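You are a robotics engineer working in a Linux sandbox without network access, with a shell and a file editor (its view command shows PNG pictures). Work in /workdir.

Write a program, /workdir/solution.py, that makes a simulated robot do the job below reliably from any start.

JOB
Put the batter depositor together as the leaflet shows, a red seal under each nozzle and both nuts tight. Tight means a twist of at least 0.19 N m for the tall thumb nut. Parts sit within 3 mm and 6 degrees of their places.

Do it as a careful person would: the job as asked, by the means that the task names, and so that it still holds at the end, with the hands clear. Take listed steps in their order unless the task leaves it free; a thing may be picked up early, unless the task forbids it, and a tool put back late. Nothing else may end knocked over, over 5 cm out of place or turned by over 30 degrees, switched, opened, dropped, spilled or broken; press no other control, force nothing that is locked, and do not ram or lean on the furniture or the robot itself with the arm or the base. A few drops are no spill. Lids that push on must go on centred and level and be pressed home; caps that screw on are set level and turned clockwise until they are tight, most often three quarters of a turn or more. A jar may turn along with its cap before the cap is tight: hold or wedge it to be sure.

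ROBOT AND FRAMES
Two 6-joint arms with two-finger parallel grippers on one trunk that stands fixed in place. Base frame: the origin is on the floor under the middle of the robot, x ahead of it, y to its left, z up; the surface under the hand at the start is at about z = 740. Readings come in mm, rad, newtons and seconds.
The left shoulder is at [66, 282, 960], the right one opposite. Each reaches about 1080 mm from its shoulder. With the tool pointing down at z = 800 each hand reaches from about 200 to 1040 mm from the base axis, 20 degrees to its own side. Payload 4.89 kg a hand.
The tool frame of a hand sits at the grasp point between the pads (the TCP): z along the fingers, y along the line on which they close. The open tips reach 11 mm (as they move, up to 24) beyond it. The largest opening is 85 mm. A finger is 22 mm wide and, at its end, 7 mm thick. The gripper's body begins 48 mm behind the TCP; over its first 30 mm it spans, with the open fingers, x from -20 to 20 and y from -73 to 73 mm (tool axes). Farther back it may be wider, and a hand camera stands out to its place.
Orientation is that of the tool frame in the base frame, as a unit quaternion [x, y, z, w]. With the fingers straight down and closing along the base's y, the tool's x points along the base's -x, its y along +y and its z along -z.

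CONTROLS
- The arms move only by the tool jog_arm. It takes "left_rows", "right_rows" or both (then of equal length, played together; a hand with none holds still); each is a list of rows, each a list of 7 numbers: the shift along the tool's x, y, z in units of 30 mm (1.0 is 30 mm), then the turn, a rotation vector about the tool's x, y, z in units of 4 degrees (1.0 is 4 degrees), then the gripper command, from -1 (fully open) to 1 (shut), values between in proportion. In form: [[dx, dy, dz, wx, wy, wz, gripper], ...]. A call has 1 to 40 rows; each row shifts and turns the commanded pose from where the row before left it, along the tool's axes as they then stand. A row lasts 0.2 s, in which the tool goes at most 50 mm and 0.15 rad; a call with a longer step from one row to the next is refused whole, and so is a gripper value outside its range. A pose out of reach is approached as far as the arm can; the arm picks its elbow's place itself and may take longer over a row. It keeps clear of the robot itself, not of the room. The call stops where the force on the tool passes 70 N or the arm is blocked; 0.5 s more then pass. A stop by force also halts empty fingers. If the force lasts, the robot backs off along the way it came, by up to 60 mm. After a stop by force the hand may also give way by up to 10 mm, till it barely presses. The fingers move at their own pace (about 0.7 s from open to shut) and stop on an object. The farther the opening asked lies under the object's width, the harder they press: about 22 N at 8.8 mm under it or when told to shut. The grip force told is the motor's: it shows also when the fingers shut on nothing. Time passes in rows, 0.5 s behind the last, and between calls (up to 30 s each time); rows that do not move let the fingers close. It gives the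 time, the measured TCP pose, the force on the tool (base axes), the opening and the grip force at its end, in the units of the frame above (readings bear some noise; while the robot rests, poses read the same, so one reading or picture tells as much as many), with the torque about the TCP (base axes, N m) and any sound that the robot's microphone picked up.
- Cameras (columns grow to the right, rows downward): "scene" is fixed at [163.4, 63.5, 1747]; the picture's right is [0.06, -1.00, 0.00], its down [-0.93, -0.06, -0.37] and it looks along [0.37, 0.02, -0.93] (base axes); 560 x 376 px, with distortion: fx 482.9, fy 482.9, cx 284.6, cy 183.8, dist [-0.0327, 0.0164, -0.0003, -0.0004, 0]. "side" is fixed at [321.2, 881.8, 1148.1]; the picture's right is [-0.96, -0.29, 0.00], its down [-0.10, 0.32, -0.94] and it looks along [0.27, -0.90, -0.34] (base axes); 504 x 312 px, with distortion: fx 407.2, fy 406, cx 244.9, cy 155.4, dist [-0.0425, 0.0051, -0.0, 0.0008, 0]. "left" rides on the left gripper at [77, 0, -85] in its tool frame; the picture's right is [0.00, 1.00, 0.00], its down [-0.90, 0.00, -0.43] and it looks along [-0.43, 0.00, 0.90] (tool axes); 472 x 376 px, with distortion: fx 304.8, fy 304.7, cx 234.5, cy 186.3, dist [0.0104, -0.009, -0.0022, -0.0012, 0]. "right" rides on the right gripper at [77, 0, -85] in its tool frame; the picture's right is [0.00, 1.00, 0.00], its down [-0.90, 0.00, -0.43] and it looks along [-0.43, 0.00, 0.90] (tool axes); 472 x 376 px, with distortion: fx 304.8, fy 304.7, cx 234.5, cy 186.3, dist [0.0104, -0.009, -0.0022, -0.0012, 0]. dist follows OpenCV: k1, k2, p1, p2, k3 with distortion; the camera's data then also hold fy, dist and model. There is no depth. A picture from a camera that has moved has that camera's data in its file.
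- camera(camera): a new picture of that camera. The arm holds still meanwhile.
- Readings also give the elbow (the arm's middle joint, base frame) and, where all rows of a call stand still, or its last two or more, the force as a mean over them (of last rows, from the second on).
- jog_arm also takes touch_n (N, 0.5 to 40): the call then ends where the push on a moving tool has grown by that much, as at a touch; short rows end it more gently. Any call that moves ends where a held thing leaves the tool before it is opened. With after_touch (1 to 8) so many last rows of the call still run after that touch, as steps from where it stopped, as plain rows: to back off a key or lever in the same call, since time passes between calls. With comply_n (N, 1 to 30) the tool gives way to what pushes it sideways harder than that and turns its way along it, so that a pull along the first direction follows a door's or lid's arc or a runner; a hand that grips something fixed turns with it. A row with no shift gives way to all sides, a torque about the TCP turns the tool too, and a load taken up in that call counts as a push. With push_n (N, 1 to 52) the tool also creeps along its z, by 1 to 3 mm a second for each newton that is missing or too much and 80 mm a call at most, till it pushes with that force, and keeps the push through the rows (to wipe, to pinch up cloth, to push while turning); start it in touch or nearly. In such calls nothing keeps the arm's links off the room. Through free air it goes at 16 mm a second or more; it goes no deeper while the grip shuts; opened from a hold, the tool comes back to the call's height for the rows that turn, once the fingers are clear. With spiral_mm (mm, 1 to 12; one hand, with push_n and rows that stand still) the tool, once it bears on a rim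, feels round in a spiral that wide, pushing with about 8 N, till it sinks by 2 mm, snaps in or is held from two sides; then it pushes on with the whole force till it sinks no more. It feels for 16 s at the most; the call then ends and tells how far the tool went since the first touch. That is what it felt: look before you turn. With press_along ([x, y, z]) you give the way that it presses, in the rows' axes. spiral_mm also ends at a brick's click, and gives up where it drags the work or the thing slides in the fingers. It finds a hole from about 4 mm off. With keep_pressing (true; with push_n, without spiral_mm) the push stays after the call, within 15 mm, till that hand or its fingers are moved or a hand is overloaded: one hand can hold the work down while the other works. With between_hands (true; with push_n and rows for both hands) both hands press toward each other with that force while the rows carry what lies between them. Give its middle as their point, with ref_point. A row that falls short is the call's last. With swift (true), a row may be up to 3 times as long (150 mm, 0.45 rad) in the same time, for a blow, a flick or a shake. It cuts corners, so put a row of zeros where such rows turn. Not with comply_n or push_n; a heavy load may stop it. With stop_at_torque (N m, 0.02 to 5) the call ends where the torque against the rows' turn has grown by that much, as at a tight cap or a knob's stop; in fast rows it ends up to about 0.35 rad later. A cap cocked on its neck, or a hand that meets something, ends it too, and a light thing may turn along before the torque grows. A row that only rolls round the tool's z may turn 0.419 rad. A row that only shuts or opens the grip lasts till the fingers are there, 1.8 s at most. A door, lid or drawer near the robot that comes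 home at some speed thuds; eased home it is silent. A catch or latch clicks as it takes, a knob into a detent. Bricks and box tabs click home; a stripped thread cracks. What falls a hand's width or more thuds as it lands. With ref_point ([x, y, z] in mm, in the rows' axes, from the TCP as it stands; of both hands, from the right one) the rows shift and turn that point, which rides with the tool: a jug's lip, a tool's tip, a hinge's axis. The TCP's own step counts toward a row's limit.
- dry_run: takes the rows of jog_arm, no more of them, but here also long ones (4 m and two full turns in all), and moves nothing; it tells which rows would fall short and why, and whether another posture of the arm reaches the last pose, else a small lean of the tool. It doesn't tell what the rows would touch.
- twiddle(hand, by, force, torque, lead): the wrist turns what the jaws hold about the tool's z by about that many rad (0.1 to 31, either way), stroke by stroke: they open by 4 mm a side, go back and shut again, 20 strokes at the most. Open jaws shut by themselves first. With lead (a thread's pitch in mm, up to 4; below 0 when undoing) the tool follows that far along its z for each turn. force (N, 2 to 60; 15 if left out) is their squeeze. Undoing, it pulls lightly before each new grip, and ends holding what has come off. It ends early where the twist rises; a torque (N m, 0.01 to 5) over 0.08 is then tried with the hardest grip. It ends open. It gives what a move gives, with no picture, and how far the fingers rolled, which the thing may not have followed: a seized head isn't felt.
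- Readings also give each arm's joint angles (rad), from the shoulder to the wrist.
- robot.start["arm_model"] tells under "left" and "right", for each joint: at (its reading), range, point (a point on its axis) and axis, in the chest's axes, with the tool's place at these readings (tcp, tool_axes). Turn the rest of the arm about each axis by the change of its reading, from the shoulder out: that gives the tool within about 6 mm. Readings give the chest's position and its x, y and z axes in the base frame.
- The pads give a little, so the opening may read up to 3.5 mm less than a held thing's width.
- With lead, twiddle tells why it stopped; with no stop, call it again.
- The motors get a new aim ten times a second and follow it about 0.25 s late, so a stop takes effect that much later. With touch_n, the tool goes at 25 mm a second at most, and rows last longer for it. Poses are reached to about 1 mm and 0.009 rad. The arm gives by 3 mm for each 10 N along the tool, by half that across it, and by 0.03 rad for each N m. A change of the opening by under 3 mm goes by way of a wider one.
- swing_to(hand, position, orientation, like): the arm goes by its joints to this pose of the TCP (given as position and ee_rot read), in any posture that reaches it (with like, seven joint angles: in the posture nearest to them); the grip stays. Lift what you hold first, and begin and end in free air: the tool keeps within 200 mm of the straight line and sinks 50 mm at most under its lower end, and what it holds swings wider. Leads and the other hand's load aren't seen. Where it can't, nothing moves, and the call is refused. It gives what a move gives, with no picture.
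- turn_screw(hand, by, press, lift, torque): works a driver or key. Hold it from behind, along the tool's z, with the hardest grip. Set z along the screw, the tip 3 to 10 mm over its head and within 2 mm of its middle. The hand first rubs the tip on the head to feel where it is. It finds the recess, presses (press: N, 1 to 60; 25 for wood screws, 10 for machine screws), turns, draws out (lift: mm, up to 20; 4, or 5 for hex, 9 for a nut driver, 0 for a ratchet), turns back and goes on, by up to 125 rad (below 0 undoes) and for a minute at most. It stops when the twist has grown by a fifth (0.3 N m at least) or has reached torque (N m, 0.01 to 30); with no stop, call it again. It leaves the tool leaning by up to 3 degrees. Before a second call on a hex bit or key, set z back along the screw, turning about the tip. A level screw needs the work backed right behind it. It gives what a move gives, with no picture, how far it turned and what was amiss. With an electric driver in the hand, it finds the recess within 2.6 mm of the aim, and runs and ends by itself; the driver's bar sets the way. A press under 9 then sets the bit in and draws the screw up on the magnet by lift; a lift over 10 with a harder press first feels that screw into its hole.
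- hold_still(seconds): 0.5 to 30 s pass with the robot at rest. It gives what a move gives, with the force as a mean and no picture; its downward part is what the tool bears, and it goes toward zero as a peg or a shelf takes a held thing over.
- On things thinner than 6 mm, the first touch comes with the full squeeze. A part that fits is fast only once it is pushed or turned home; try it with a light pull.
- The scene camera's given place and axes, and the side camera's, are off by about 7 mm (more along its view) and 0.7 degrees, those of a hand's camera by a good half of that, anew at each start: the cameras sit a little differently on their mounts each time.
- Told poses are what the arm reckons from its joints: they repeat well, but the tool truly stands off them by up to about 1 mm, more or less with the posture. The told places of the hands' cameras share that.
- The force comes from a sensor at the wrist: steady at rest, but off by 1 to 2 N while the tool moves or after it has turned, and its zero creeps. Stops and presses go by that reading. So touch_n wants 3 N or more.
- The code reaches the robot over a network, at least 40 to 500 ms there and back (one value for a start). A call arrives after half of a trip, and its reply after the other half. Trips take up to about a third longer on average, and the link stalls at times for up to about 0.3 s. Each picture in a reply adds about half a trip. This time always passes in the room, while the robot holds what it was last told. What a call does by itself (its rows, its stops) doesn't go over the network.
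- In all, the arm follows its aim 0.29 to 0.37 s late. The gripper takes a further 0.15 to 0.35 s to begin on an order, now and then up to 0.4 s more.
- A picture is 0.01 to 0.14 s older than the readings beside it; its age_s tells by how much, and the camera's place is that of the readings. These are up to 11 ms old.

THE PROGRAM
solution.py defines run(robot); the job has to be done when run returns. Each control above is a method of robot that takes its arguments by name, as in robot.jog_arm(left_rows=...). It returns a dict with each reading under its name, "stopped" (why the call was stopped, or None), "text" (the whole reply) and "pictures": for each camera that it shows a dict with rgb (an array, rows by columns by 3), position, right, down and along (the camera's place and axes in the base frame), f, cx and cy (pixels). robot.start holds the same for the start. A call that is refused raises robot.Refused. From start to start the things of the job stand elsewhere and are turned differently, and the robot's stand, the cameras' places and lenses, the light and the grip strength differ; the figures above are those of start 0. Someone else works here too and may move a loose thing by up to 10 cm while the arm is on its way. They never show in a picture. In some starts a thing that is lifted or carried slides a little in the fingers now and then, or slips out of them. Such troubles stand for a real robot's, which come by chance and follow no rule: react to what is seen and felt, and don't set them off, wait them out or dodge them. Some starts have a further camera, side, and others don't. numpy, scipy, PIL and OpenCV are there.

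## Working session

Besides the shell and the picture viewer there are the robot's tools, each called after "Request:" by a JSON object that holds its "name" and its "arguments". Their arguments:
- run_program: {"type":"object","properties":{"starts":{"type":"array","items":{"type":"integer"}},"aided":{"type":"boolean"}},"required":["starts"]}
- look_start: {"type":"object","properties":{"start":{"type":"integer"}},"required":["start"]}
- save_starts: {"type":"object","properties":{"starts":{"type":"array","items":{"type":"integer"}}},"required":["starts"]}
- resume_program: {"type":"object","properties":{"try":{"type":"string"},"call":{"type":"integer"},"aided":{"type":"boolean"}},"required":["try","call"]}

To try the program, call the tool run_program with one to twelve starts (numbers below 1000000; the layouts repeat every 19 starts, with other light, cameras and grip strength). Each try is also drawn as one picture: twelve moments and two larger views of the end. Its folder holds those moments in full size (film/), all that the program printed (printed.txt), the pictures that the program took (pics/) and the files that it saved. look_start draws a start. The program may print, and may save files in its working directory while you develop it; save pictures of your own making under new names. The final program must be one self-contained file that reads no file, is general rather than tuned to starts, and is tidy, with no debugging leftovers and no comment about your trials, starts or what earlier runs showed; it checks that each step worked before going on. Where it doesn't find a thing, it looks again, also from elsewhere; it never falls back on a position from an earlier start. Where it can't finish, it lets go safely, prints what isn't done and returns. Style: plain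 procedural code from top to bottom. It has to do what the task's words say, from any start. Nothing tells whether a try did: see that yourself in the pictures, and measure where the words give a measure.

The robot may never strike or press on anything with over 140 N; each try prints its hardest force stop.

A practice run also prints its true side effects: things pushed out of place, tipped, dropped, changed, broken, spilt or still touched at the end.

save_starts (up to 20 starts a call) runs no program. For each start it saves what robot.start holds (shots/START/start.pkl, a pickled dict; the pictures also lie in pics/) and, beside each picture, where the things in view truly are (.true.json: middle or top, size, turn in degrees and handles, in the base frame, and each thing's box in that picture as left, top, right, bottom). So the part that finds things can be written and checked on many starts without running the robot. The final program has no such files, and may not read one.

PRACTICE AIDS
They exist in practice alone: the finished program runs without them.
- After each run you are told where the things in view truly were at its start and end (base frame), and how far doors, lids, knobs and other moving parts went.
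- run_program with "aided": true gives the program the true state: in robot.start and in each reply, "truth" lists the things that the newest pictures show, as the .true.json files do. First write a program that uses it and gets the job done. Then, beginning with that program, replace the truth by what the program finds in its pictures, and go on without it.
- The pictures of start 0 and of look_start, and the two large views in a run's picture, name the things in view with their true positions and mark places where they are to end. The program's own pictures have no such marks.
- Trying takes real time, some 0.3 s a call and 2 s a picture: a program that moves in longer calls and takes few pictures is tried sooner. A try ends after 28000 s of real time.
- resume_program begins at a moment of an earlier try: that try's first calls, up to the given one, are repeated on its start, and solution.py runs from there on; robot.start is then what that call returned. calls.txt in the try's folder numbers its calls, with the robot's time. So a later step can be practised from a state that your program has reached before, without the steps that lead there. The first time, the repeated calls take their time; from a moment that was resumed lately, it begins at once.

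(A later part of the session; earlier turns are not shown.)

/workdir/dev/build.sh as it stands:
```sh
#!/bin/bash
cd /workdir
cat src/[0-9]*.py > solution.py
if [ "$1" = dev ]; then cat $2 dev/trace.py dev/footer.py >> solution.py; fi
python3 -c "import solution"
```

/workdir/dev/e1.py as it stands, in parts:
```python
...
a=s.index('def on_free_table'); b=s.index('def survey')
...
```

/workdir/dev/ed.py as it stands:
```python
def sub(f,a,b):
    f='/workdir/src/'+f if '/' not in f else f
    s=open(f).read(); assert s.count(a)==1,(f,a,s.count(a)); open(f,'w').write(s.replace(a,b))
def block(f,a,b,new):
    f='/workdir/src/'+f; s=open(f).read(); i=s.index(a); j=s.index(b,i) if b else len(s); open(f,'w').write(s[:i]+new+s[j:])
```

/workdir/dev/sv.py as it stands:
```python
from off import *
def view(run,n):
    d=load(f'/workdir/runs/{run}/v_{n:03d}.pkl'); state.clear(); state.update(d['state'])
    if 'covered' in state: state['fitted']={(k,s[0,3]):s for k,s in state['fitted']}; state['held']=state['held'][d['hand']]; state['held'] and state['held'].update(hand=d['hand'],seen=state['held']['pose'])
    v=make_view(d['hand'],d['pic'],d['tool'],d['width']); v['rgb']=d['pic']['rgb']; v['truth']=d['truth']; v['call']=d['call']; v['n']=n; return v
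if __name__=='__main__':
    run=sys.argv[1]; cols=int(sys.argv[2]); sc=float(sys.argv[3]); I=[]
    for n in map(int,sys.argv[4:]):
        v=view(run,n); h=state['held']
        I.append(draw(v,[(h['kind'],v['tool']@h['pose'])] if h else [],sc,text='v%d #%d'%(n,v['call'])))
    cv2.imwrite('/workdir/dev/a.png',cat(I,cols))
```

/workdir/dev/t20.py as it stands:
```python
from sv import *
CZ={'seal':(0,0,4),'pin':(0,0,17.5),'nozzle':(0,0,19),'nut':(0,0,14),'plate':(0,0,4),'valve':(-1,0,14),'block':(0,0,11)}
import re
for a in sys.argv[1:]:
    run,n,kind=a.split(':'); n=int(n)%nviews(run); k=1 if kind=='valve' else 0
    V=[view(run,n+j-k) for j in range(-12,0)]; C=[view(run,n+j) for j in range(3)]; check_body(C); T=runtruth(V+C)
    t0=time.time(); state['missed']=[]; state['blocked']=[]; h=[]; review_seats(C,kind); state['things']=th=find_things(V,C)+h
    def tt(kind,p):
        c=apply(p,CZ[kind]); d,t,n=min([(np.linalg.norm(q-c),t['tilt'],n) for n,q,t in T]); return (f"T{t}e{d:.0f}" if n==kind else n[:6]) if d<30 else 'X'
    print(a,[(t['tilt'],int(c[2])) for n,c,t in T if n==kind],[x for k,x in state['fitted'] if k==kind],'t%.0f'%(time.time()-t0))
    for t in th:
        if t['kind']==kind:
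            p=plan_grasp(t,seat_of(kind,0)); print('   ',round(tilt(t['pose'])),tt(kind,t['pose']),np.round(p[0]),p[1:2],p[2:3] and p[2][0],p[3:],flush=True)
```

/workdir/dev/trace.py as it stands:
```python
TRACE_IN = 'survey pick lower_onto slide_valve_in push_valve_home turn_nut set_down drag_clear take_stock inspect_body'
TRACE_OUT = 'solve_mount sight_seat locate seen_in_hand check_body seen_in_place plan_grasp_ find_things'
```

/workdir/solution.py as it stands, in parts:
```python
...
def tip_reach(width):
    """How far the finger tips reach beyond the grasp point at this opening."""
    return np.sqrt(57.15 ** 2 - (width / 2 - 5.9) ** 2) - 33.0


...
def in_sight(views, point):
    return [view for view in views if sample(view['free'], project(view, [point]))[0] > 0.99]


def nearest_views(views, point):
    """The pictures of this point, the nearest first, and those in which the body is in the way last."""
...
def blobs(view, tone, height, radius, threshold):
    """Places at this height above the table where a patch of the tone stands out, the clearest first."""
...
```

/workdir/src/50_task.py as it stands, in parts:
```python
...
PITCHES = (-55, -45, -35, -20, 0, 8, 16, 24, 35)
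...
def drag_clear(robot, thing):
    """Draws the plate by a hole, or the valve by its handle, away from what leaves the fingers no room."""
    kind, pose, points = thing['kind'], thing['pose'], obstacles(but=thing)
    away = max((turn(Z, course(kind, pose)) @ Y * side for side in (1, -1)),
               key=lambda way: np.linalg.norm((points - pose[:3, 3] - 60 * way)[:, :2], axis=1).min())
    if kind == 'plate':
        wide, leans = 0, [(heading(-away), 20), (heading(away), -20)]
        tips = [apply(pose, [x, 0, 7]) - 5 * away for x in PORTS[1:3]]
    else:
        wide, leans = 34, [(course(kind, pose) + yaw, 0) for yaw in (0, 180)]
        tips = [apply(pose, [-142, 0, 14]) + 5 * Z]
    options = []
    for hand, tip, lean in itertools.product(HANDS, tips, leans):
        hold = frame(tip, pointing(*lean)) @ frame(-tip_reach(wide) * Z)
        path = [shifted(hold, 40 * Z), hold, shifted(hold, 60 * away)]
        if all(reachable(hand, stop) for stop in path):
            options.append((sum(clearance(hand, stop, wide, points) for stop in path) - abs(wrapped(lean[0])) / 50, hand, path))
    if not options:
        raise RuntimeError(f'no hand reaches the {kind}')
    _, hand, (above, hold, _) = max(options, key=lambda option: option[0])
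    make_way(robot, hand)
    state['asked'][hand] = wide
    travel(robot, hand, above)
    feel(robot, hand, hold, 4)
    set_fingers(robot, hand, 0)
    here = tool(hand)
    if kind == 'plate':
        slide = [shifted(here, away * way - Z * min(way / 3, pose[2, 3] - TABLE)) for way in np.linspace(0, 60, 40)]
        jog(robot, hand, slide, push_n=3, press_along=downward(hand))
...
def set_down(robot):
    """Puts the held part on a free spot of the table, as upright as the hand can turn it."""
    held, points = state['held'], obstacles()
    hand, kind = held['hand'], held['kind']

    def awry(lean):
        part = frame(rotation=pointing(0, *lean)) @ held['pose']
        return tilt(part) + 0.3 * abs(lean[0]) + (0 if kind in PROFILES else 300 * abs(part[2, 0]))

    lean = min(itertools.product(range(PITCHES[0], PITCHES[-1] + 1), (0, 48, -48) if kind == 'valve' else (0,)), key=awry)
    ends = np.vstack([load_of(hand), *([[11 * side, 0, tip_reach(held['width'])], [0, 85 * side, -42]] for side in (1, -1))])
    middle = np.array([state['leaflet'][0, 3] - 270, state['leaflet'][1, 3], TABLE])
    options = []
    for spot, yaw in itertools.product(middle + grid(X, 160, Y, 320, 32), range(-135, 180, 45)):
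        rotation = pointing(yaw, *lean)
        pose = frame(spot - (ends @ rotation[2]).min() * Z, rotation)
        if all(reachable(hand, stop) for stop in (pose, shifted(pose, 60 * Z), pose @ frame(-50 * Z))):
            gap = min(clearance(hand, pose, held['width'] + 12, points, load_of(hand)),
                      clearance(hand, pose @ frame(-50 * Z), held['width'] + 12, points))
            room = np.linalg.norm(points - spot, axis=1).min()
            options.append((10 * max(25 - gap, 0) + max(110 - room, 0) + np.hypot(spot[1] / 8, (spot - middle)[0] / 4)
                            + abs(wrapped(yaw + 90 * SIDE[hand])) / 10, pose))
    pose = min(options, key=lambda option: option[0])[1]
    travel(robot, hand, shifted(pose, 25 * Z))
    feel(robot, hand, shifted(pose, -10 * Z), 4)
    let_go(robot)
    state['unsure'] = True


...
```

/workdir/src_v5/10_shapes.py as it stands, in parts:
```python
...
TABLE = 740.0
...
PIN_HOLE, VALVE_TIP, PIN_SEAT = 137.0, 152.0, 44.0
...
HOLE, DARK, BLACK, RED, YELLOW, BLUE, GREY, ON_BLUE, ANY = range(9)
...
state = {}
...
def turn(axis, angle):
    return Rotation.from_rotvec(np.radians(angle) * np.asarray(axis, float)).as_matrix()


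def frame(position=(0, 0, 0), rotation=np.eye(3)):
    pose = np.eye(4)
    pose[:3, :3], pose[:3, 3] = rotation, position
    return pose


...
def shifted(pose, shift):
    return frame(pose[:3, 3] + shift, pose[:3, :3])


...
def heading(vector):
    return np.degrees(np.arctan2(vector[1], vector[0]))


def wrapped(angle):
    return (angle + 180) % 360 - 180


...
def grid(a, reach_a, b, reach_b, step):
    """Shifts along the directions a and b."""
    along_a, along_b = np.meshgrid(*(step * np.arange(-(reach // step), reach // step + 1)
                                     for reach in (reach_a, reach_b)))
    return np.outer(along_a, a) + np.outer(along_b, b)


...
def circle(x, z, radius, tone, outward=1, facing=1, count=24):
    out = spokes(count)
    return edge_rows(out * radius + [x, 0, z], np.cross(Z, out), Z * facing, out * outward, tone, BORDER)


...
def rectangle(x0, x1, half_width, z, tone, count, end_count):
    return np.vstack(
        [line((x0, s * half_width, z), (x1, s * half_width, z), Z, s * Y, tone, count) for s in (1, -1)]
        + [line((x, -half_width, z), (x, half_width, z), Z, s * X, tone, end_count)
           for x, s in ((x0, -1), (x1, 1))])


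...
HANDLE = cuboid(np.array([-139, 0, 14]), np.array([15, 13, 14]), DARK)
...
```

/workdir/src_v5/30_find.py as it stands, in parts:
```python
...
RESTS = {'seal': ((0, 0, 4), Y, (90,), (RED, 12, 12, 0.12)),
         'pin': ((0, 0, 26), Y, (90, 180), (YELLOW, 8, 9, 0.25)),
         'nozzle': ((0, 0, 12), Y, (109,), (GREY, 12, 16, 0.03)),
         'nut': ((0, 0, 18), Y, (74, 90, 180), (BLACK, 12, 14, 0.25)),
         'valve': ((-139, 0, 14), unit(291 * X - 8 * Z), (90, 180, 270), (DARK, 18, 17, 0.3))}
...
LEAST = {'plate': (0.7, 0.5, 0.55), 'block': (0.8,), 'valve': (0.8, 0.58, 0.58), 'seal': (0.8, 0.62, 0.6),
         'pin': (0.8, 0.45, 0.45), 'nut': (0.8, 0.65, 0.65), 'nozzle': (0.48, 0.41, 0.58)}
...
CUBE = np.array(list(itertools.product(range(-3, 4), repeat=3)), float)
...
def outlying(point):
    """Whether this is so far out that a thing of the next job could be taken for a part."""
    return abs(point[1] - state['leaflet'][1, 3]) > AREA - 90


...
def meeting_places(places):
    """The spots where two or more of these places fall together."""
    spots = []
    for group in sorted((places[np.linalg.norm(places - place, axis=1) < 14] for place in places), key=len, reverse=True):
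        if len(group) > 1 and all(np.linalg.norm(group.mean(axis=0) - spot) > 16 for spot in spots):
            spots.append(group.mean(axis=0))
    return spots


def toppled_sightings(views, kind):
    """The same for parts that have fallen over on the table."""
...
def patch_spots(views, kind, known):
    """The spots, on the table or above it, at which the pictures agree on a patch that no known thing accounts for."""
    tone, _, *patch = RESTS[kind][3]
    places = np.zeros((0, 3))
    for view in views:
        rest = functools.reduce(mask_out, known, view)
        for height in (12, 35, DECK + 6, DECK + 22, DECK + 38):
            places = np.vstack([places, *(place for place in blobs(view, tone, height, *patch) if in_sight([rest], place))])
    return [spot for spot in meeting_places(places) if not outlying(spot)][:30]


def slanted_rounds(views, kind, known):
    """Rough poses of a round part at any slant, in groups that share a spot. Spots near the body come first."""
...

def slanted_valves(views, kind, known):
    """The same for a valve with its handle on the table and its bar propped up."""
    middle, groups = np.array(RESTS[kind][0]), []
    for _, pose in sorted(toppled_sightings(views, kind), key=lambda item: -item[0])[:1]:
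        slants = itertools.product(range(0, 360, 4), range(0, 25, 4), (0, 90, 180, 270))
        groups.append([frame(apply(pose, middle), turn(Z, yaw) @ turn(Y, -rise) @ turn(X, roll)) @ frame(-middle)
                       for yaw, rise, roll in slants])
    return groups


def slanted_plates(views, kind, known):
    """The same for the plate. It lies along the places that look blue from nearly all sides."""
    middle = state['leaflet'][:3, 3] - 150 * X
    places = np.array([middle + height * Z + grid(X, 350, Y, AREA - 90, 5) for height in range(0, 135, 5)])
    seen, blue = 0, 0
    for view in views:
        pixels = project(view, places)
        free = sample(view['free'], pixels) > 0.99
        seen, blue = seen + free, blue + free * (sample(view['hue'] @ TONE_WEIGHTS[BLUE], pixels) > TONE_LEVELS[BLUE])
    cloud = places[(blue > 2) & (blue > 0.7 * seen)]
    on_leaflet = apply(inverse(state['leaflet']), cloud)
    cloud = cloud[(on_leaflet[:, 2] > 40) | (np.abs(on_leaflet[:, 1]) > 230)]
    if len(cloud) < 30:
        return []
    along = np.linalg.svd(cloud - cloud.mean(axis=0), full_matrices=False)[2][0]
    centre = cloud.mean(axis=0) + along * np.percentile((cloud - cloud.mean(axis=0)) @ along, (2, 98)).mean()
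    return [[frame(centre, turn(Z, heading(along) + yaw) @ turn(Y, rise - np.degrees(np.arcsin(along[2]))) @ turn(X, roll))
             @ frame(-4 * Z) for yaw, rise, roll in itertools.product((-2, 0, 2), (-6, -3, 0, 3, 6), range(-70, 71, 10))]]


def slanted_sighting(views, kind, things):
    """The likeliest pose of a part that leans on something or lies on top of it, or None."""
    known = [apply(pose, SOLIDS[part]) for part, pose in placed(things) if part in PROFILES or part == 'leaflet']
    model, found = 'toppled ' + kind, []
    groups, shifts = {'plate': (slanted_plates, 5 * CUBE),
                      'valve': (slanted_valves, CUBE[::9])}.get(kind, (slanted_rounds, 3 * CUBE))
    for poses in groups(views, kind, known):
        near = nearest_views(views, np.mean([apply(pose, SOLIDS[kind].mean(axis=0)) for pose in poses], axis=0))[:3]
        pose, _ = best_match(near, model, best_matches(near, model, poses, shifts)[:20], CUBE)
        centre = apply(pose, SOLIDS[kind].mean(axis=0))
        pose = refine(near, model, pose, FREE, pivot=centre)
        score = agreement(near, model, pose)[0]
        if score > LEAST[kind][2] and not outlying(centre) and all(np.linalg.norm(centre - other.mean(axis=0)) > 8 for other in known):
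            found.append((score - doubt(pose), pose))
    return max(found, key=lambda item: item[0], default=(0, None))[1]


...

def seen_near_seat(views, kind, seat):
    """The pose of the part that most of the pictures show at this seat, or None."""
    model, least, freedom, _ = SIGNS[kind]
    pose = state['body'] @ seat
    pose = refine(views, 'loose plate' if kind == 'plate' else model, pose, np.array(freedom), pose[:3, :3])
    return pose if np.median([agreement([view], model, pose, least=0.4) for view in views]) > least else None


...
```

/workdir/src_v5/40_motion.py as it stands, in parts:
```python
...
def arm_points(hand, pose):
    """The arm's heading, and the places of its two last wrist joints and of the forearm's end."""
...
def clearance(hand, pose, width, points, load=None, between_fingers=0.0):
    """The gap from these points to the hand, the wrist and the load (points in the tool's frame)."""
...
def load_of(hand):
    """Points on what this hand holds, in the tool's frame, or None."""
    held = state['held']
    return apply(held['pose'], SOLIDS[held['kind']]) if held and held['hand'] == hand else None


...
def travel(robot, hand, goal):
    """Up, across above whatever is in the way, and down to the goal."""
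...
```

```bash
cd /workdir; grep -ho "heard: .*" runs/028_*/log.txt runs/020_*/log.txt | sort | uniq -c; dev/build.sh; awk 'length>120{print FILENAME":"FNR": "length": "$0}' src/*.py; python3 -m pyflakes solution.py 2>&1 | head; python3 - <<'EOF'
import ast,re
s=open('/workdir/solution.py').read(); t=ast.parse(s)
names=[n.name for n in t.body if isinstance(n,ast.FunctionDef)]+[x.id for n in t.body if isinstance(n,ast.Assign) for tg in n.targets for x in ast.walk(tg) if isinstance(x,ast.Name)]
print([n for n in names if len(re.findall(r'\b'+n+r'\b',s))<2])
for f in ast.walk(t):
    if isinstance(f,ast.FunctionDef):
        used={x.id for x in ast.walk(f) if isinstance(x,ast.Name) and isinstance(x.ctx,ast.Load)}
        un=[a.arg for a in f.args.args if a.arg not in used]+[x.id for x in ast.walk(f) if isinstance(x,ast.Name) and isinstance(x.ctx,ast.Store) and x.id not in used and x.id!='_']
        if un: print(f.name,un)
EOF
```

```text
      1 heard: thud | stopped in row 15 (right hand): the held thing left the tool
      1 heard: thud | stopped in row 19 (right hand): the held thing left the tool
src/10_shapes.py:189: 122:                        + [circle(PIN_HOLE, 12, 3.3, HOLE, count=16), rectangle(-110, 146, 7.1, 12, GREY, 32, 0), HANDLE]),
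src/10_shapes.py:193: 125:     'casting': np.vstack([rectangle(-BODY_END, BODY_END, 21.5, DECK, GREY, 8, 8), rectangle(-132, 132, 58, 3, GREY, 8, 16)]),
src/30_find.py:55: 123:     rough = [best_match([view], kind, [guess], grid(X, 12, Y, 12, 1.5)) for view in views for guess in guesses(view, kind)]
src/30_find.py:66: 122:     for group in sorted((places[np.linalg.norm(places - place, axis=1) < 14] for place in places), key=len, reverse=True):
src/30_find.py:98: 124:             places = np.vstack([places, *(place for place in blobs(view, tone, height, *patch) if in_sight([rest], place))])
src/30_find.py:140: 123:     return [[frame(centre, turn(Z, heading(along) + yaw) @ turn(Y, rise - np.degrees(np.arcsin(along[2]))) @ turn(X, roll))
src/30_find.py:141: 122:              @ frame(-4 * Z) for yaw, rise, roll in itertools.product((-2, 0, 2), (-6, -3, 0, 3, 6), range(-70, 71, 10))]]
src/30_find.py:156: 135:         if score > LEAST[kind][2] and not outlying(centre) and all(np.linalg.norm(centre - other.mean(axis=0)) > 8 for other in known):
src/30_find.py:255: 121: # What shows that a part is on its seat: the model, its least score, the freedom of the fit, and how far off it may seem.
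src/30_find.py:257: 126:          'seal': ('loose seal', 0.55, (0.6, 0.6, 1.5, 0, 0, 0), 2), 'nozzle': ('nozzle tip', 0.58, (1, 1, 1.5, 0, 0, 0), 2.8),
src/30_find.py:258: 121:          'plate': ('plate', 0.4, (0.5, 0.5, 3, 1, 1, 0.3), 2.5), 'nut': ('loose nut', 0.45, (0.6, 0.6, 1.5, 0, 0, 0), 4)}
src/40_motion.py:76: 126:     gaps += [min(np.linalg.norm(points - joint, axis=1).min(), joint[2] - TABLE) - 70 for joint in arm_points(hand, pose)[1:]]
src/40_motion.py:258: 131:         views = look_around(robot, hand, apply(state['body'], 100 * Z), [(0, 0, 24, reach), (0, 15, 0, reach), (0, 0, -24, reach)])
src/40_motion.py:306: 122:     """Pictures of the table, each time from other places. Finds the body and the leaflet; calibrates the cameras once."""
src/50_task.py:130: 128:             options.append((sum(clearance(hand, stop, wide, points) for stop in path) - abs(wrapped(lean[0])) / 50, hand, path))
src/50_task.py:229: 122:     lean = min(itertools.product(range(PITCHES[0], PITCHES[-1] + 1), (0, 48, -48) if kind == 'valve' else (0,)), key=awry)
src/50_task.py:230: 125:     ends = np.vstack([load_of(hand), *([[11 * side, 0, tip_reach(held['width'])], [0, 85 * side, -42]] for side in (1, -1))])
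python3.13: No module named pyflakes
[]
slanted_valves ['known']
slanted_plates ['kind', 'known']
```

```bash
cd /workdir/dev; python3 - <<'EOF'
from ed import *
sub('10_shapes.py',"""                       + [circle(PIN_HOLE, 12, 3.3, HOLE, count=16), rectangle(-110, 146, 7.1, 12, GREY, 32, 0), HANDLE]),""",
"""                       + [circle(PIN_HOLE, 12, 3.3, HOLE, count=16)]
                       + [rectangle(-110, 146, 7.1, 12, GREY, 32, 0), HANDLE]),""")
sub('10_shapes.py',"""DECK, GREY, 8, 8), rectangle(-132""","""DECK, GREY, 8, 8),
                          rectangle(-132""")
sub('30_find.py',"""grid(X, 12, Y, 12, 1.5)) for view in views for guess""","""grid(X, 12, Y, 12, 1.5))
             for view in views for guess""")
sub('30_find.py',"""    spots = []
    for group in sorted((places[np.linalg.norm(places - place, axis=1) < 14] for place in places), key=len, reverse=True):
""","""    groups = [places[np.linalg.norm(places - place, axis=1) < 14] for place in places]
    spots = []
    for group in sorted(groups, key=len, reverse=True):
""")
sub('30_find.py',"""    places = np.zeros((0, 3))
""","""    places = []
""")
sub('30_find.py',"""            places = np.vstack([places, *(place for place in blobs(view, tone, height, *patch) if in_sight([rest], place))])
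    return [spot for spot in meeting_places(places) if""","""            places += [place for place in blobs(view, tone, height, *patch) if in_sight([rest], place)]
    return [spot for spot in meeting_places(np.array(places)) if""")
block('30_find.py',"    return [[frame(centre, turn(Z, heading(along) + yaw)","\n\ndef slanted_sighting","""    slants = [turn(Z, heading(along) + yaw) @ turn(Y, rise - np.degrees(np.arcsin(along[2]))) @ turn(X, roll)
              for yaw, rise, roll in itertools.product((-2, 0, 2), (-6, -3, 0, 3, 6), range(-70, 71, 10))]
    return [[frame(centre, slant) @ frame(-4 * Z) for slant in slants]]
""")
sub('30_find.py',"""        if score > LEAST[kind][2] and not outlying(centre) and all(np.linalg.norm(centre - other.mean(axis=0)) > 8 for other in known):
""","""        new = all(np.linalg.norm(centre - other.mean(axis=0)) > 8 for other in known)
        if score > LEAST[kind][2] and new and not outlying(centre):
""")
sub('30_find.py',"def slanted_valves(views, kind, known):","def slanted_valves(views):")
sub('30_find.py',"""    middle, groups = np.array(RESTS[kind][0]), []
    for _, pose in sorted(toppled_sightings(views, kind),""","""    middle, groups = np.array(RESTS['valve'][0]), []
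    for _, pose in sorted(toppled_sightings(views, 'valve'),""")
sub('30_find.py',"def slanted_plates(views, kind, known):","def slanted_plates(views):")
block('30_find.py',"    groups, shifts = {'plate'","        near = nearest_views(views, np.mean","""    if kind == 'plate':
        groups, shifts = slanted_plates(views), 5 * CUBE
    elif kind == 'valve':
        groups, shifts = slanted_valves(views), CUBE[::9]
    else:
        groups, shifts = slanted_rounds(views, kind, known), 3 * CUBE
    for poses in groups:
""")
block('30_find.py',"# What shows that a part is on its seat","\n\ndef seen_near_seat","""# What shows that a part is seated: the model, its least score, the freedom of the fit, and how far off it may seem.
SIGNS = {'valve': ('handle', 0.3, (3, 0.5, 0.3, 0, 0, 0), 3.5),
         'pin': ('pin', 0.25, (0.6, 0.6, 1.5, 0, 0, 0), 4),
         'seal': ('loose seal', 0.55, (0.6, 0.6, 1.5, 0, 0, 0), 2),
         'nozzle': ('nozzle tip', 0.58, (1, 1, 1.5, 0, 0, 0), 2.8),
         'plate': ('plate', 0.4, (0.5, 0.5, 3, 1, 1, 0.3), 2.5),
         'nut': ('loose nut', 0.45, (0.6, 0.6, 1.5, 0, 0, 0), 4)}
""")
sub('40_motion.py',"""    gaps += [min(np.linalg.norm(points - joint, axis=1).min(), joint[2] - TABLE) - 70 for joint in arm_points(hand, pose)[1:]]
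""","""    for joint in arm_points(hand, pose)[1:]:
        gaps.append(min(np.linalg.norm(points - joint, axis=1).min(), joint[2] - TABLE) - 70)
""")
sub('40_motion.py',"""100 * Z), [(0, 0, 24, reach)""","""100 * Z),
                            [(0, 0, 24, reach)""")
sub('40_motion.py',"""Pictures of the table, each time from other places. Finds the body and the leaflet; calibrates the cameras once.""","""Pictures of the table, each time from other places. Finds body and leaflet; calibrates the cameras once.""")
sub('50_task.py',"""            options.append((sum(clearance(hand, stop, wide, points) for stop in path) - abs(wrapped(lean[0])) / 50, hand, path))
""","""            room = sum(clearance(hand, stop, wide, points) for stop in path)
            options.append((room - abs(wrapped(lean[0])) / 50, hand, path))
""")
block('50_task.py',"    lean = min(itertools.product(range(PITCHES","    middle = np.array([state['leaflet']","""    rolls = (0, 48, -48) if kind == 'valve' else (0,)
    lean = min(itertools.product(range(PITCHES[0], PITCHES[-1] + 1), rolls), key=awry)
    corners = [[[11 * side, 0, tip_reach(held['width'])], [0, 85 * side, -42]] for side in (1, -1)]
    ends = np.vstack([load_of(hand), *corners])
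""")
sub('50_task.py',"""    pose = min(options, key=lambda option: option[0])[1]
    travel(robot, hand, shifted(pose, 25 * Z))""","""    if not options:
        raise RuntimeError(f'the {hand} hand reaches no free spot for the {kind}')
    pose = min(options, key=lambda option: option[0])[1]
    travel(robot, hand, shifted(pose, 25 * Z))""")
EOF
./build.sh; awk 'length>120' ../solution.py; (python3 t20.py 025_start81:-18:nut 025_start57:111:plate 025_start82:81:nozzle > o1 2>&1 &) ; grep -l "TOPPLED valve" /dev/null; grep -E "< inspect_body" ../runs/024_start75/log.txt | head -2; sleep 150; cat o1
```

```text
 #105 < inspect_body [v43 v44 v45]
 #140 < inspect_body [v59 v60 v61]
025_start81:-18:nut [(0, 852), (111, 757)] [-110.0] t64
    115 T111e3 475.0 ('right',) 27.186832941348722 (-165, 0, np.float64(41.186832941348726))
025_start57:111:plate [(37, 755)] [] t18
    38 T37e2 706.0 ('right',) 38 (-180, -55, 45.0)
```

```bash
cd /workdir/dev; sleep 20; cat o1 | tail -5; python3 t20.py 024_start75:43:valve; (cat x8.py; echo "NDROP, SPAN, P1 = 3, (0.15, 1), 0.85"; echo "TRIES = 14") > x12.py; ./build.sh dev dev/x12.py
```

```text
025_start81:-18:nut [(0, 852), (111, 757)] [-110.0] t64
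    115 T111e3 475.0 ('right',) 27.186832941348722 (-165, 0, np.float64(41.186832941348726))
025_start57:111:plate [(37, 755)] [] t18
    38 T37e2 706.0 ('right',) 38 (-180, -55, 45.0)
024_start75:43:valve [(90, 798)] [] t376
    90 T90e1 -8.0 ('right',) 13 (0, 0, 27.0)
```

Request:
{"name": "run_program", "arguments": {"starts": [83,84,85,86,87,88,89,90], "aided": true}}

```text
start 83: the program ran to its end; ended at 2000 s after 734 calls; force stops 0; side effects: none; picture: runs/029_start83/film.png
truly, at the start (base frame, mm): depositor body middle [615.0, 66.0, 793.0], turned -91.0 degrees; slide valve middle [399.0, -79.0, 754.0], turned 95.0 degrees; stop pin middle [714.0, 77.0, 757.0], turned -123.0 degrees; red seal middle [501.0, 62.0, 744.0], turned 88.0 degrees; steel nozzle middle [766.0, -297.0, 759.0], turned -110.0 degrees; red seal middle [746.0, 176.0, 744.0], turned 26.0 degrees; steel nozzle middle [742.0, -192.0, 759.0], turned 101.0 degrees; red seal middle [829.0, 326.0, 744.0], turned 70.0 degrees; steel nozzle middle [656.0, -191.0, 759.0], turned 151.0 degrees; red seal middle [725.0, 20.0, 744.0], turned -105.0 degrees; steel nozzle middle [683.0, -314.0, 759.0], turned -128.0 degrees; clamp plate middle [505.0, 274.0, 744.0], turned 93.0 degrees; tall thumb nut middle [456.0, -180.0, 754.0], turned 78.0 degrees; tall thumb nut middle [619.0, -105.0, 754.0], turned 93.0 degrees; bronze bush middle [695.0, -485.0, 760.0], turned -90.0 degrees; mill spindle middle [695.0, -590.0, 816.0], turned -90.0 degrees
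truly, at the end (base frame, mm): depositor body middle [615.0, 66.0, 793.0], turned -91.0 degrees; slide valve middle [615.0, 65.0, 804.0], turned -91.0 degrees; stop pin middle [617.0, 203.0, 801.0], turned 171.0 degrees; red seal middle [616.0, 129.0, 816.0], turned 117.0 degrees; steel nozzle middle [614.0, 2.0, 839.0], turned -80.0 degrees; red seal middle [615.0, 45.0, 816.0], turned -11.0 degrees; steel nozzle middle [616.0, 128.0, 839.0], turned 131.0 degrees; red seal middle [614.0, 3.0, 816.0], turned 41.0 degrees; steel nozzle middle [615.0, 86.0, 839.0], turned -180.0 degrees; red seal middle [615.0, 86.0, 816.0], turned -76.0 degrees; steel nozzle middle [615.0, 44.0, 839.0], turned -100.0 degrees; clamp plate middle [614.0, 65.0, 828.0], turned 89.0 degrees; tall thumb nut middle [613.0, -44.0, 852.0], turned 107.0 degrees; tall thumb nut middle [451.0, -100.0, 753.0], turned 90.0 degrees; grinding cone middle [525.0, -510.0, 751.0], turned -90.0 degrees; flour drawer middle [542.0, -606.0, 760.0], turned -84.0 degrees
Trouble: test drop.
The valve has slipped out of the fingers.
Trouble: test drop.
The pin has slipped out of the fingers.
Trouble: the pin is not where it was.
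Trouble: test drop.
The seal has slipped out of the fingers.
Trouble: the fingers missed the nut.
Trouble: the fingers missed the nut.
Trouble: the fingers missed the nut.
Trouble: the nut is not where it was.
Trouble: the fingers missed the nut.
Trouble: the fingers missed the nut.
Not done: nut at +110 mm, run down at +110 mm, tight at -110 mm, tight at +110 mm.

start 84: the program ran to its end; ended at 911 s after 363 calls; force stops 0; side effects: none; picture: runs/029_start84/film.png
truly, at the start (base frame, mm): depositor body middle [644.0, -98.0, 793.0], turned -91.0 degrees; slide valve middle [542.0, -304.0, 754.0], turned -92.0 degrees; stop pin middle [734.0, -153.0, 757.0], turned 58.0 degrees; red seal middle [654.0, 119.0, 744.0], turned 12.0 degrees; steel nozzle middle [465.0, -373.0, 759.0], turned -174.0 degrees; red seal middle [780.0, 217.0, 744.0], turned -69.0 degrees; steel nozzle middle [770.0, -234.0, 759.0], turned 19.0 degrees; red seal middle [861.0, 168.0, 744.0], turned -150.0 degrees; steel nozzle middle [778.0, -60.0, 759.0], turned -76.0 degrees; red seal middle [750.0, 14.0, 744.0], turned 28.0 degrees; steel nozzle middle [718.0, -498.0, 759.0], turned -154.0 degrees; clamp plate middle [457.0, 55.0, 744.0], turned 134.0 degrees; tall thumb nut middle [605.0, -419.0, 754.0], turned -45.0 degrees; tall thumb nut middle [615.0, -295.0, 754.0], turned -15.0 degrees; grinding ring middle [655.0, -650.0, 755.0], turned -90.0 degrees; bronze bush middle [745.0, -635.0, 760.0], turned -90.0 degrees
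truly, at the end (base frame, mm): depositor body middle [644.0, -98.0, 793.0], turned -91.0 degrees; slide valve middle [644.0, -99.0, 804.0], turned -91.0 degrees; stop pin middle [647.0, 97.0, 757.0], turned -73.0 degrees; red seal middle [654.0, 119.0, 744.0], turned 12.0 degrees; steel nozzle middle [465.0, -373.0, 759.0], turned -174.0 degrees; red seal middle [780.0, 217.0, 744.0], turned -69.0 degrees; steel nozzle middle [770.0, -234.0, 759.0], turned 19.0 degrees; red seal middle [861.0, 168.0, 744.0], turned -150.0 degrees; steel nozzle middle [778.0, -60.0, 759.0], turned -76.0 degrees; red seal middle [750.0, 14.0, 744.0], turned 28.0 degrees; steel nozzle middle [718.0, -498.0, 759.0], turned -154.0 degrees; clamp plate middle [457.0, 55.0, 744.0], turned 134.0 degrees; tall thumb nut middle [605.0, -419.0, 754.0], turned -45.0 degrees; tall thumb nut middle [615.0, -295.0, 754.0], turned -15.0 degrees; grinding cone middle [575.0, -660.0, 751.0], turned -90.0 degrees; vanilla ganache disc middle [685.0, 492.0, 748.0], turned -90.0 degrees
Trouble: the valve does not enter the bore.
Trouble: test drop.
The pin has slipped out of the fingers.
Trouble: the pin is not where it was.
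Trouble: the pin is not where it was.
Trouble: the pin is not where it was.
Trouble: the pin is not where it was.
Trouble: the pin is not where it was.
Trouble: the pin is not where it was.
Not done: pin at +137 mm, seal at -63 mm, seal at -21 mm, seal at +21 mm, seal at +63 mm, nozzle at +63 mm, nozzle at +21 mm, nozzle at -21 mm, nozzle at -63 mm, plate at +0 mm, nut at -110 mm, nut at +110 mm, run down at +110 mm, tight at -110 mm, tight at +110 mm.

start 85: the program ran to its end; ended at 1629 s after 576 calls; force stops 0; side effects: none; picture: runs/029_start85/film.png
truly, at the start (base frame, mm): depositor body middle [715.0, -100.0, 793.0], turned -90.0 degrees; slide valve middle [474.0, -370.0, 754.0], turned -46.0 degrees; stop pin middle [554.0, 109.0, 757.0], turned -30.0 degrees; red seal middle [726.0, 64.0, 744.0], turned 72.0 degrees; steel nozzle middle [776.0, -273.0, 759.0], turned 80.0 degrees; red seal middle [814.0, 34.0, 744.0], turned -7.0 degrees; steel nozzle middle [750.0, -442.0, 759.0], turned -110.0 degrees; red seal middle [846.0, 187.0, 744.0], turned -115.0 degrees; steel nozzle middle [614.0, -43.0, 759.0], turned -96.0 degrees; red seal middle [734.0, 131.0, 744.0], turned 12.0 degrees; steel nozzle middle [970.0, -436.0, 759.0], turned -7.0 degrees; clamp plate middle [635.0, 173.0, 744.0], turned 105.0 degrees; tall thumb nut middle [724.0, -275.0, 754.0], turned -147.0 degrees; tall thumb nut middle [836.0, -89.0, 754.0], turned 116.0 degrees; pin block middle [830.0, 95.0, 751.0], turned -90.0 degrees
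truly, at the end (base frame, mm): depositor body middle [715.0, -100.0, 793.0], turned -90.0 degrees; slide valve middle [715.0, -101.0, 804.0], turned -90.0 degrees; stop pin middle [715.0, 37.0, 801.0], turned -59.0 degrees; red seal middle [715.0, -37.0, 816.0], turned 87.0 degrees; steel nozzle middle [715.0, -79.0, 839.0], turned 170.0 degrees; red seal middle [715.0, -79.0, 816.0], turned 24.0 degrees; steel nozzle middle [715.0, -37.0, 839.0], turned -80.0 degrees; red seal middle [715.0, -121.0, 816.0], turned -144.0 degrees; steel nozzle middle [715.0, -121.0, 839.0], turned -140.0 degrees; red seal middle [715.0, -163.0, 816.0], turned 44.0 degrees; steel nozzle middle [715.0, -163.0, 839.0], turned 19.0 degrees; clamp plate middle [715.0, -100.0, 828.0], turned 90.0 degrees; tall thumb nut middle [715.0, -210.0, 852.0], turned -146.0 degrees; tall thumb nut middle [899.0, -697.0, 752.0], turned 83.0 degrees; grinding cone middle [625.0, -660.0, 751.0], turned -90.0 degrees
Trouble: the valve binds in the bore.
Trouble: test drop.
The seal has slipped out of the fingers.
Trouble: test drop.
The nut has slipped out of the fingers.
Trouble: the nut is not where it was.
Trouble: the grip on the nut is lost.
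The nut has slipped out of the fingers.
Trouble: no loose nut is in sight.
Trouble: no loose nut is in sight.
Trouble: no loose nut is in sight.
Trouble: no loose nut is in sight.
Trouble: no loose nut is in sight.
Not done: nut at +110 mm, run down at +110 mm, tight at -110 mm, tight at +110 mm.

start 86: the program ran to its end; ended at 1154 s after 429 calls; force stops 0; side effects: none; picture: runs/029_start86/film.png
truly, at the start (base frame, mm): depositor body middle [661.0, -94.0, 793.0], turned -89.0 degrees; slide valve middle [397.0, -162.0, 754.0], turned 95.0 degrees; stop pin middle [800.0, -129.0, 757.0], turned 1.0 degrees; red seal middle [643.0, 115.0, 744.0], turned 14.0 degrees; steel nozzle middle [764.0, -322.0, 759.0], turned -13.0 degrees; red seal middle [690.0, 174.0, 744.0], turned 20.0 degrees; steel nozzle middle [746.0, -267.0, 759.0], turned 109.0 degrees; red seal middle [866.0, 165.0, 744.0], turned 77.0 degrees; steel nozzle middle [564.0, -264.0, 759.0], turned -39.0 degrees; red seal middle [786.0, -72.0, 744.0], turned 69.0 degrees; steel nozzle middle [660.0, -451.0, 759.0], turned 169.0 degrees; clamp plate middle [546.0, 213.0, 744.0], turned 96.0 degrees; tall thumb nut middle [736.0, -496.0, 754.0], turned 169.0 degrees; tall thumb nut middle [789.0, -420.0, 754.0], turned -41.0 degrees; pin block middle [780.0, 95.0, 751.0], turned -90.0 degrees; grinding cone middle [575.0, -660.0, 751.0], turned -90.0 degrees
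truly, at the end (base frame, mm): depositor body middle [661.0, -94.0, 793.0], turned -89.0 degrees; slide valve middle [661.0, -94.0, 804.0], turned -89.0 degrees; stop pin middle [659.0, 43.0, 801.0], turned -10.0 degrees; red seal middle [662.0, -157.0, 816.0], turned -12.0 degrees; steel nozzle middle [660.0, -31.0, 839.0], turned 18.0 degrees; red seal middle [661.0, -73.0, 816.0], turned -52.0 degrees; steel nozzle middle [662.0, -157.0, 839.0], turned -160.0 degrees; red seal middle [662.0, -115.0, 816.0], turned 47.0 degrees; steel nozzle middle [660.0, -73.0, 839.0], turned -8.0 degrees; red seal middle [660.0, -31.0, 816.0], turned 44.0 degrees; steel nozzle middle [661.0, -115.0, 839.0], turned -160.0 degrees; clamp plate middle [661.0, -95.0, 828.0], turned 91.0 degrees; tall thumb nut middle [659.0, 16.0, 852.0], turned -162.0 degrees; tall thumb nut middle [663.0, -204.0, 852.0], turned -11.0 degrees; grinding cone middle [575.0, -660.0, 751.0], turned -90.0 degrees; grinding ring middle [655.0, -650.0, 755.0], turned -90.0 degrees
Trouble: test drop.
The pin has slipped out of the fingers.
Trouble: the seal does not go onto its seat.
Trouble: the seal does not go onto its seat.
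Trouble: test drop.
The seal has slipped out of the fingers.
Trouble: test drop.
The nozzle has slipped out of the fingers.
The depositor is put together and both nuts are tight.

start 87: the program ran to its end; ended at 1835 s after 717 calls; force stops 0; side effects: dp nut0 on the floor; picture: runs/029_start87/film.png
truly, at the start (base frame, mm): depositor body middle [812.0, -54.0, 793.0], turned 105.0 degrees; slide valve middle [630.0, -329.0, 754.0], turned 92.0 degrees; stop pin middle [948.0, 180.0, 757.0], turned 41.0 degrees; red seal middle [630.0, 42.0, 744.0], turned 138.0 degrees; steel nozzle middle [819.0, -306.0, 759.0], turned 38.0 degrees; red seal middle [757.0, 245.0, 744.0], turned -155.0 degrees; steel nozzle middle [735.0, -352.0, 759.0], turned 1.0 degrees; red seal middle [713.0, 165.0, 744.0], turned 134.0 degrees; steel nozzle middle [965.0, -373.0, 759.0], turned -115.0 degrees; red seal middle [946.0, 245.0, 744.0], turned -37.0 degrees; steel nozzle middle [747.0, -260.0, 759.0], turned 162.0 degrees; clamp plate middle [552.0, 204.0, 744.0], turned -62.0 degrees; tall thumb nut middle [689.0, -237.0, 754.0], turned 45.0 degrees; tall thumb nut middle [825.0, -391.0, 754.0], turned -166.0 degrees; pin block middle [880.0, 145.0, 751.0], turned -90.0 degrees; grinding ring middle [755.0, -600.0, 755.0], turned -90.0 degrees
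truly, at the end (base frame, mm): depositor body middle [810.0, -56.0, 793.0], turned 104.0 degrees; slide valve middle [810.0, -56.0, 804.0], turned -76.0 degrees; stop pin middle [776.0, 77.0, 801.0], turned -15.0 degrees; red seal middle [825.0, -117.0, 816.0], turned -179.0 degrees; steel nozzle middle [815.0, -76.0, 839.0], turned 82.0 degrees; red seal middle [805.0, -35.0, 816.0], turned -173.0 degrees; steel nozzle middle [794.0, 5.0, 839.0], turned 45.0 degrees; red seal middle [815.0, -76.0, 816.0], turned 179.0 degrees; steel nozzle middle [825.0, -117.0, 839.0], turned -71.0 degrees; red seal middle [795.0, 6.0, 816.0], turned -55.0 degrees; steel nozzle middle [805.0, -36.0, 839.0], turned -154.0 degrees; clamp plate middle [810.0, -55.0, 828.0], turned -76.0 degrees; tall thumb nut middle [997.0, 916.0, 12.0], turned -58.0 degrees; tall thumb nut middle [836.0, -162.0, 852.0], turned -121.0 degrees; grinding cone middle [675.0, -610.0, 751.0], turned -90.0 degrees
Trouble: test drop.
The valve has slipped out of the fingers.
Trouble: the grip on the valve is lost.
The valve has slipped out of the fingers.
Trouble: test drop.
The pin has slipped out of the fingers.
Trouble: the grip on the pin is lost.
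The pin has slipped out of the fingers.
Trouble: test drop.
The nut has slipped out of the fingers.
Trouble: no loose nut is in sight.
Trouble: no loose nut is in sight.
Trouble: no loose nut is in sight.
Trouble: the nut is not where it was.
Trouble: the nut is not where it was.
Trouble: no loose nut is in sight.
Trouble: no loose nut is in sight.
Not done: nut at +110 mm, run down at +110 mm, tight at -110 mm, tight at +110 mm.

start 88: the program ran to its end; ended at 1425 s after 519 calls; force stops 0; side effects: none; picture: runs/029_start88/film.png
truly, at the start (base frame, mm): depositor body middle [782.0, -43.0, 793.0], turned -90.0 degrees; slide valve middle [664.0, -259.0, 754.0], turned -86.0 degrees; stop pin middle [890.0, 48.0, 757.0], turned -167.0 degrees; red seal middle [996.0, 167.0, 744.0], turned -6.0 degrees; steel nozzle middle [884.0, -424.0, 759.0], turned 87.0 degrees; red seal middle [766.0, 228.0, 744.0], turned -26.0 degrees; steel nozzle middle [459.0, -139.0, 759.0], turned -32.0 degrees; red seal middle [895.0, 210.0, 744.0], turned -77.0 degrees; steel nozzle middle [867.0, -349.0, 759.0], turned -87.0 degrees; red seal middle [545.0, 232.0, 744.0], turned -119.0 degrees; steel nozzle middle [730.0, -220.0, 759.0], turned 109.0 degrees; clamp plate middle [623.0, 56.0, 744.0], turned 68.0 degrees; tall thumb nut middle [877.0, -129.0, 754.0], turned -136.0 degrees; tall thumb nut middle [808.0, -248.0, 754.0], turned 56.0 degrees; grinding cone middle [675.0, -610.0, 751.0], turned -90.0 degrees; grinding ring middle [755.0, -600.0, 755.0], turned -90.0 degrees
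truly, at the end (base frame, mm): depositor body middle [782.0, -43.0, 793.0], turned -90.0 degrees; slide valve middle [782.0, -44.0, 804.0], turned -90.0 degrees; stop pin middle [782.0, 93.0, 801.0], turned 123.0 degrees; red seal middle [782.0, 20.0, 816.0], turned -42.0 degrees; steel nozzle middle [782.0, -23.0, 839.0], turned 118.0 degrees; red seal middle [782.0, -65.0, 816.0], turned -56.0 degrees; steel nozzle middle [782.0, -64.0, 839.0], turned -1.0 degrees; red seal middle [782.0, -22.0, 816.0], turned -92.0 degrees; steel nozzle middle [782.0, 20.0, 839.0], turned -57.0 degrees; red seal middle [782.0, -106.0, 816.0], turned -88.0 degrees; steel nozzle middle [782.0, -106.0, 839.0], turned -138.0 degrees; clamp plate middle [782.0, -43.0, 828.0], turned 90.0 degrees; tall thumb nut middle [782.0, -153.0, 852.0], turned 165.0 degrees; tall thumb nut middle [782.0, 67.0, 852.0], turned 44.0 degrees; grinding cone middle [675.0, -610.0, 751.0], turned -90.0 degrees
Trouble: test drop.
The pin has slipped out of the fingers.
Trouble: test drop.
The nozzle has slipped out of the fingers.
Trouble: test drop.
The nut has slipped out of the fingers.
Trouble: the fingers met something beside the nut.
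The depositor is put together and both nuts are tight.

start 89: the program ran to its end; ended at 1023 s after 383 calls; force stops 0; side effects: none; picture: runs/029_start89/film.png
truly, at the start (base frame, mm): depositor body middle [726.0, 52.0, 793.0], turned -93.0 degrees; slide valve middle [611.0, -100.0, 754.0], turned -93.0 degrees; stop pin middle [578.0, 105.0, 757.0], turned -17.0 degrees; red seal middle [526.0, 82.0, 744.0], turned 134.0 degrees; steel nozzle middle [434.0, -67.0, 759.0], turned 96.0 degrees; red seal middle [832.0, 106.0, 744.0], turned 100.0 degrees; steel nozzle middle [684.0, -190.0, 759.0], turned -139.0 degrees; red seal middle [877.0, 346.0, 744.0], turned -175.0 degrees; steel nozzle middle [904.0, -317.0, 759.0], turned -134.0 degrees; red seal middle [541.0, 292.0, 744.0], turned -174.0 degrees; steel nozzle middle [769.0, -151.0, 759.0], turned -22.0 degrees; clamp plate middle [476.0, 185.0, 744.0], turned -4.0 degrees; tall thumb nut middle [711.0, -116.0, 754.0], turned -76.0 degrees; tall thumb nut middle [880.0, -258.0, 754.0], turned -135.0 degrees; pin block middle [830.0, 245.0, 751.0], turned -90.0 degrees
truly, at the end (base frame, mm): depositor body middle [726.0, 52.0, 793.0], turned -93.0 degrees; slide valve middle [726.0, 52.0, 804.0], turned -93.0 degrees; stop pin middle [734.0, 190.0, 801.0], turned -50.0 degrees; red seal middle [727.0, 74.0, 816.0], turned 102.0 degrees; steel nozzle middle [722.0, -11.0, 839.0], turned 122.0 degrees; red seal middle [729.0, 115.0, 816.0], turned 70.0 degrees; steel nozzle middle [729.0, 116.0, 839.0], turned -106.0 degrees; red seal middle [722.0, -10.0, 816.0], turned 153.0 degrees; steel nozzle middle [727.0, 73.0, 839.0], turned -108.0 degrees; red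 seal middle [725.0, 31.0, 816.0], turned 162.0 degrees; steel nozzle middle [724.0, 31.0, 839.0], turned 5.0 degrees; clamp plate middle [726.0, 53.0, 828.0], turned -94.0 degrees; tall thumb nut middle [732.0, 162.0, 852.0], turned 102.0 degrees; tall thumb nut middle [719.0, -57.0, 852.0], turned -108.0 degrees; grinding cone middle [625.0, -510.0, 751.0], turned -90.0 degrees; flour drawer middle [642.0, -606.0, 760.0], turned -84.0 degrees
Trouble: test drop.
Trouble: the nozzle is not where it was.
Trouble: test drop.
The nut has slipped out of the fingers.
The depositor is put together and both nuts are tight.

start 90: the program ran to its end; ended at 1299 s after 470 calls; force stops 0; side effects: none; picture: runs/029_start90/film.png
truly, at the start (base frame, mm): depositor body middle [708.0, 78.0, 793.0], turned -96.0 degrees; slide valve middle [491.0, -167.0, 754.0], turned 39.0 degrees; stop pin middle [814.0, 339.0, 757.0], turned 65.0 degrees; red seal middle [615.0, 336.0, 744.0], turned 112.0 degrees; steel nozzle middle [737.0, -387.0, 759.0], turned 81.0 degrees; red seal middle [711.0, 408.0, 744.0], turned 28.0 degrees; steel nozzle middle [818.0, 73.0, 759.0], turned 89.0 degrees; red seal middle [703.0, 304.0, 744.0], turned 56.0 degrees; steel nozzle middle [713.0, -184.0, 759.0], turned 52.0 degrees; red seal middle [530.0, 243.0, 744.0], turned -1.0 degrees; steel nozzle middle [871.0, -308.0, 759.0], turned -74.0 degrees; clamp plate middle [597.0, 172.0, 744.0], turned -92.0 degrees; tall thumb nut middle [775.0, -280.0, 754.0], turned 125.0 degrees; tall thumb nut middle [552.0, -21.0, 754.0], turned 141.0 degrees; vanilla ganache disc middle [735.0, 642.0, 748.0], turned -90.0 degrees; pin block middle [830.0, 245.0, 751.0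], turned -90.0 degrees
truly, at the end (base frame, mm): depositor body middle [708.0, 78.0, 793.0], turned -96.0 degrees; slide valve middle [707.0, 77.0, 804.0], turned -96.0 degrees; stop pin middle [721.0, 215.0, 801.0], turned 30.0 degrees; red seal middle [714.0, 141.0, 816.0], turned 76.0 degrees; steel nozzle middle [710.0, 99.0, 839.0], turned 105.0 degrees; red seal middle [706.0, 57.0, 816.0], turned -9.0 degrees; steel nozzle middle [702.0, 15.0, 839.0], turned 51.0 degrees; red seal middle [702.0, 15.0, 816.0], turned 19.0 degrees; steel nozzle middle [714.0, 141.0, 839.0], turned 76.0 degrees; red seal middle [709.0, 99.0, 816.0], turned -37.0 degrees; steel nozzle middle [706.0, 57.0, 839.0], turned -49.0 degrees; clamp plate middle [708.0, 77.0, 828.0], turned -95.0 degrees; tall thumb nut middle [697.0, -32.0, 852.0], turned 149.0 degrees; tall thumb nut middle [718.0, 187.0, 852.0], turned 99.0 degrees; grinding cone middle [625.0, -510.0, 751.0], turned -90.0 degrees; flour drawer middle [642.0, -606.0, 760.0], turned -84.0 degrees
Trouble: test drop.
The valve has slipped out of the fingers.
Trouble: test drop.
The nozzle has slipped out of the fingers.
Trouble: test drop.
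The nut has slipped out of the fingers.
Trouble: the seat of the nut is not where it was.
The depositor is put together and both nuts are tight.
```

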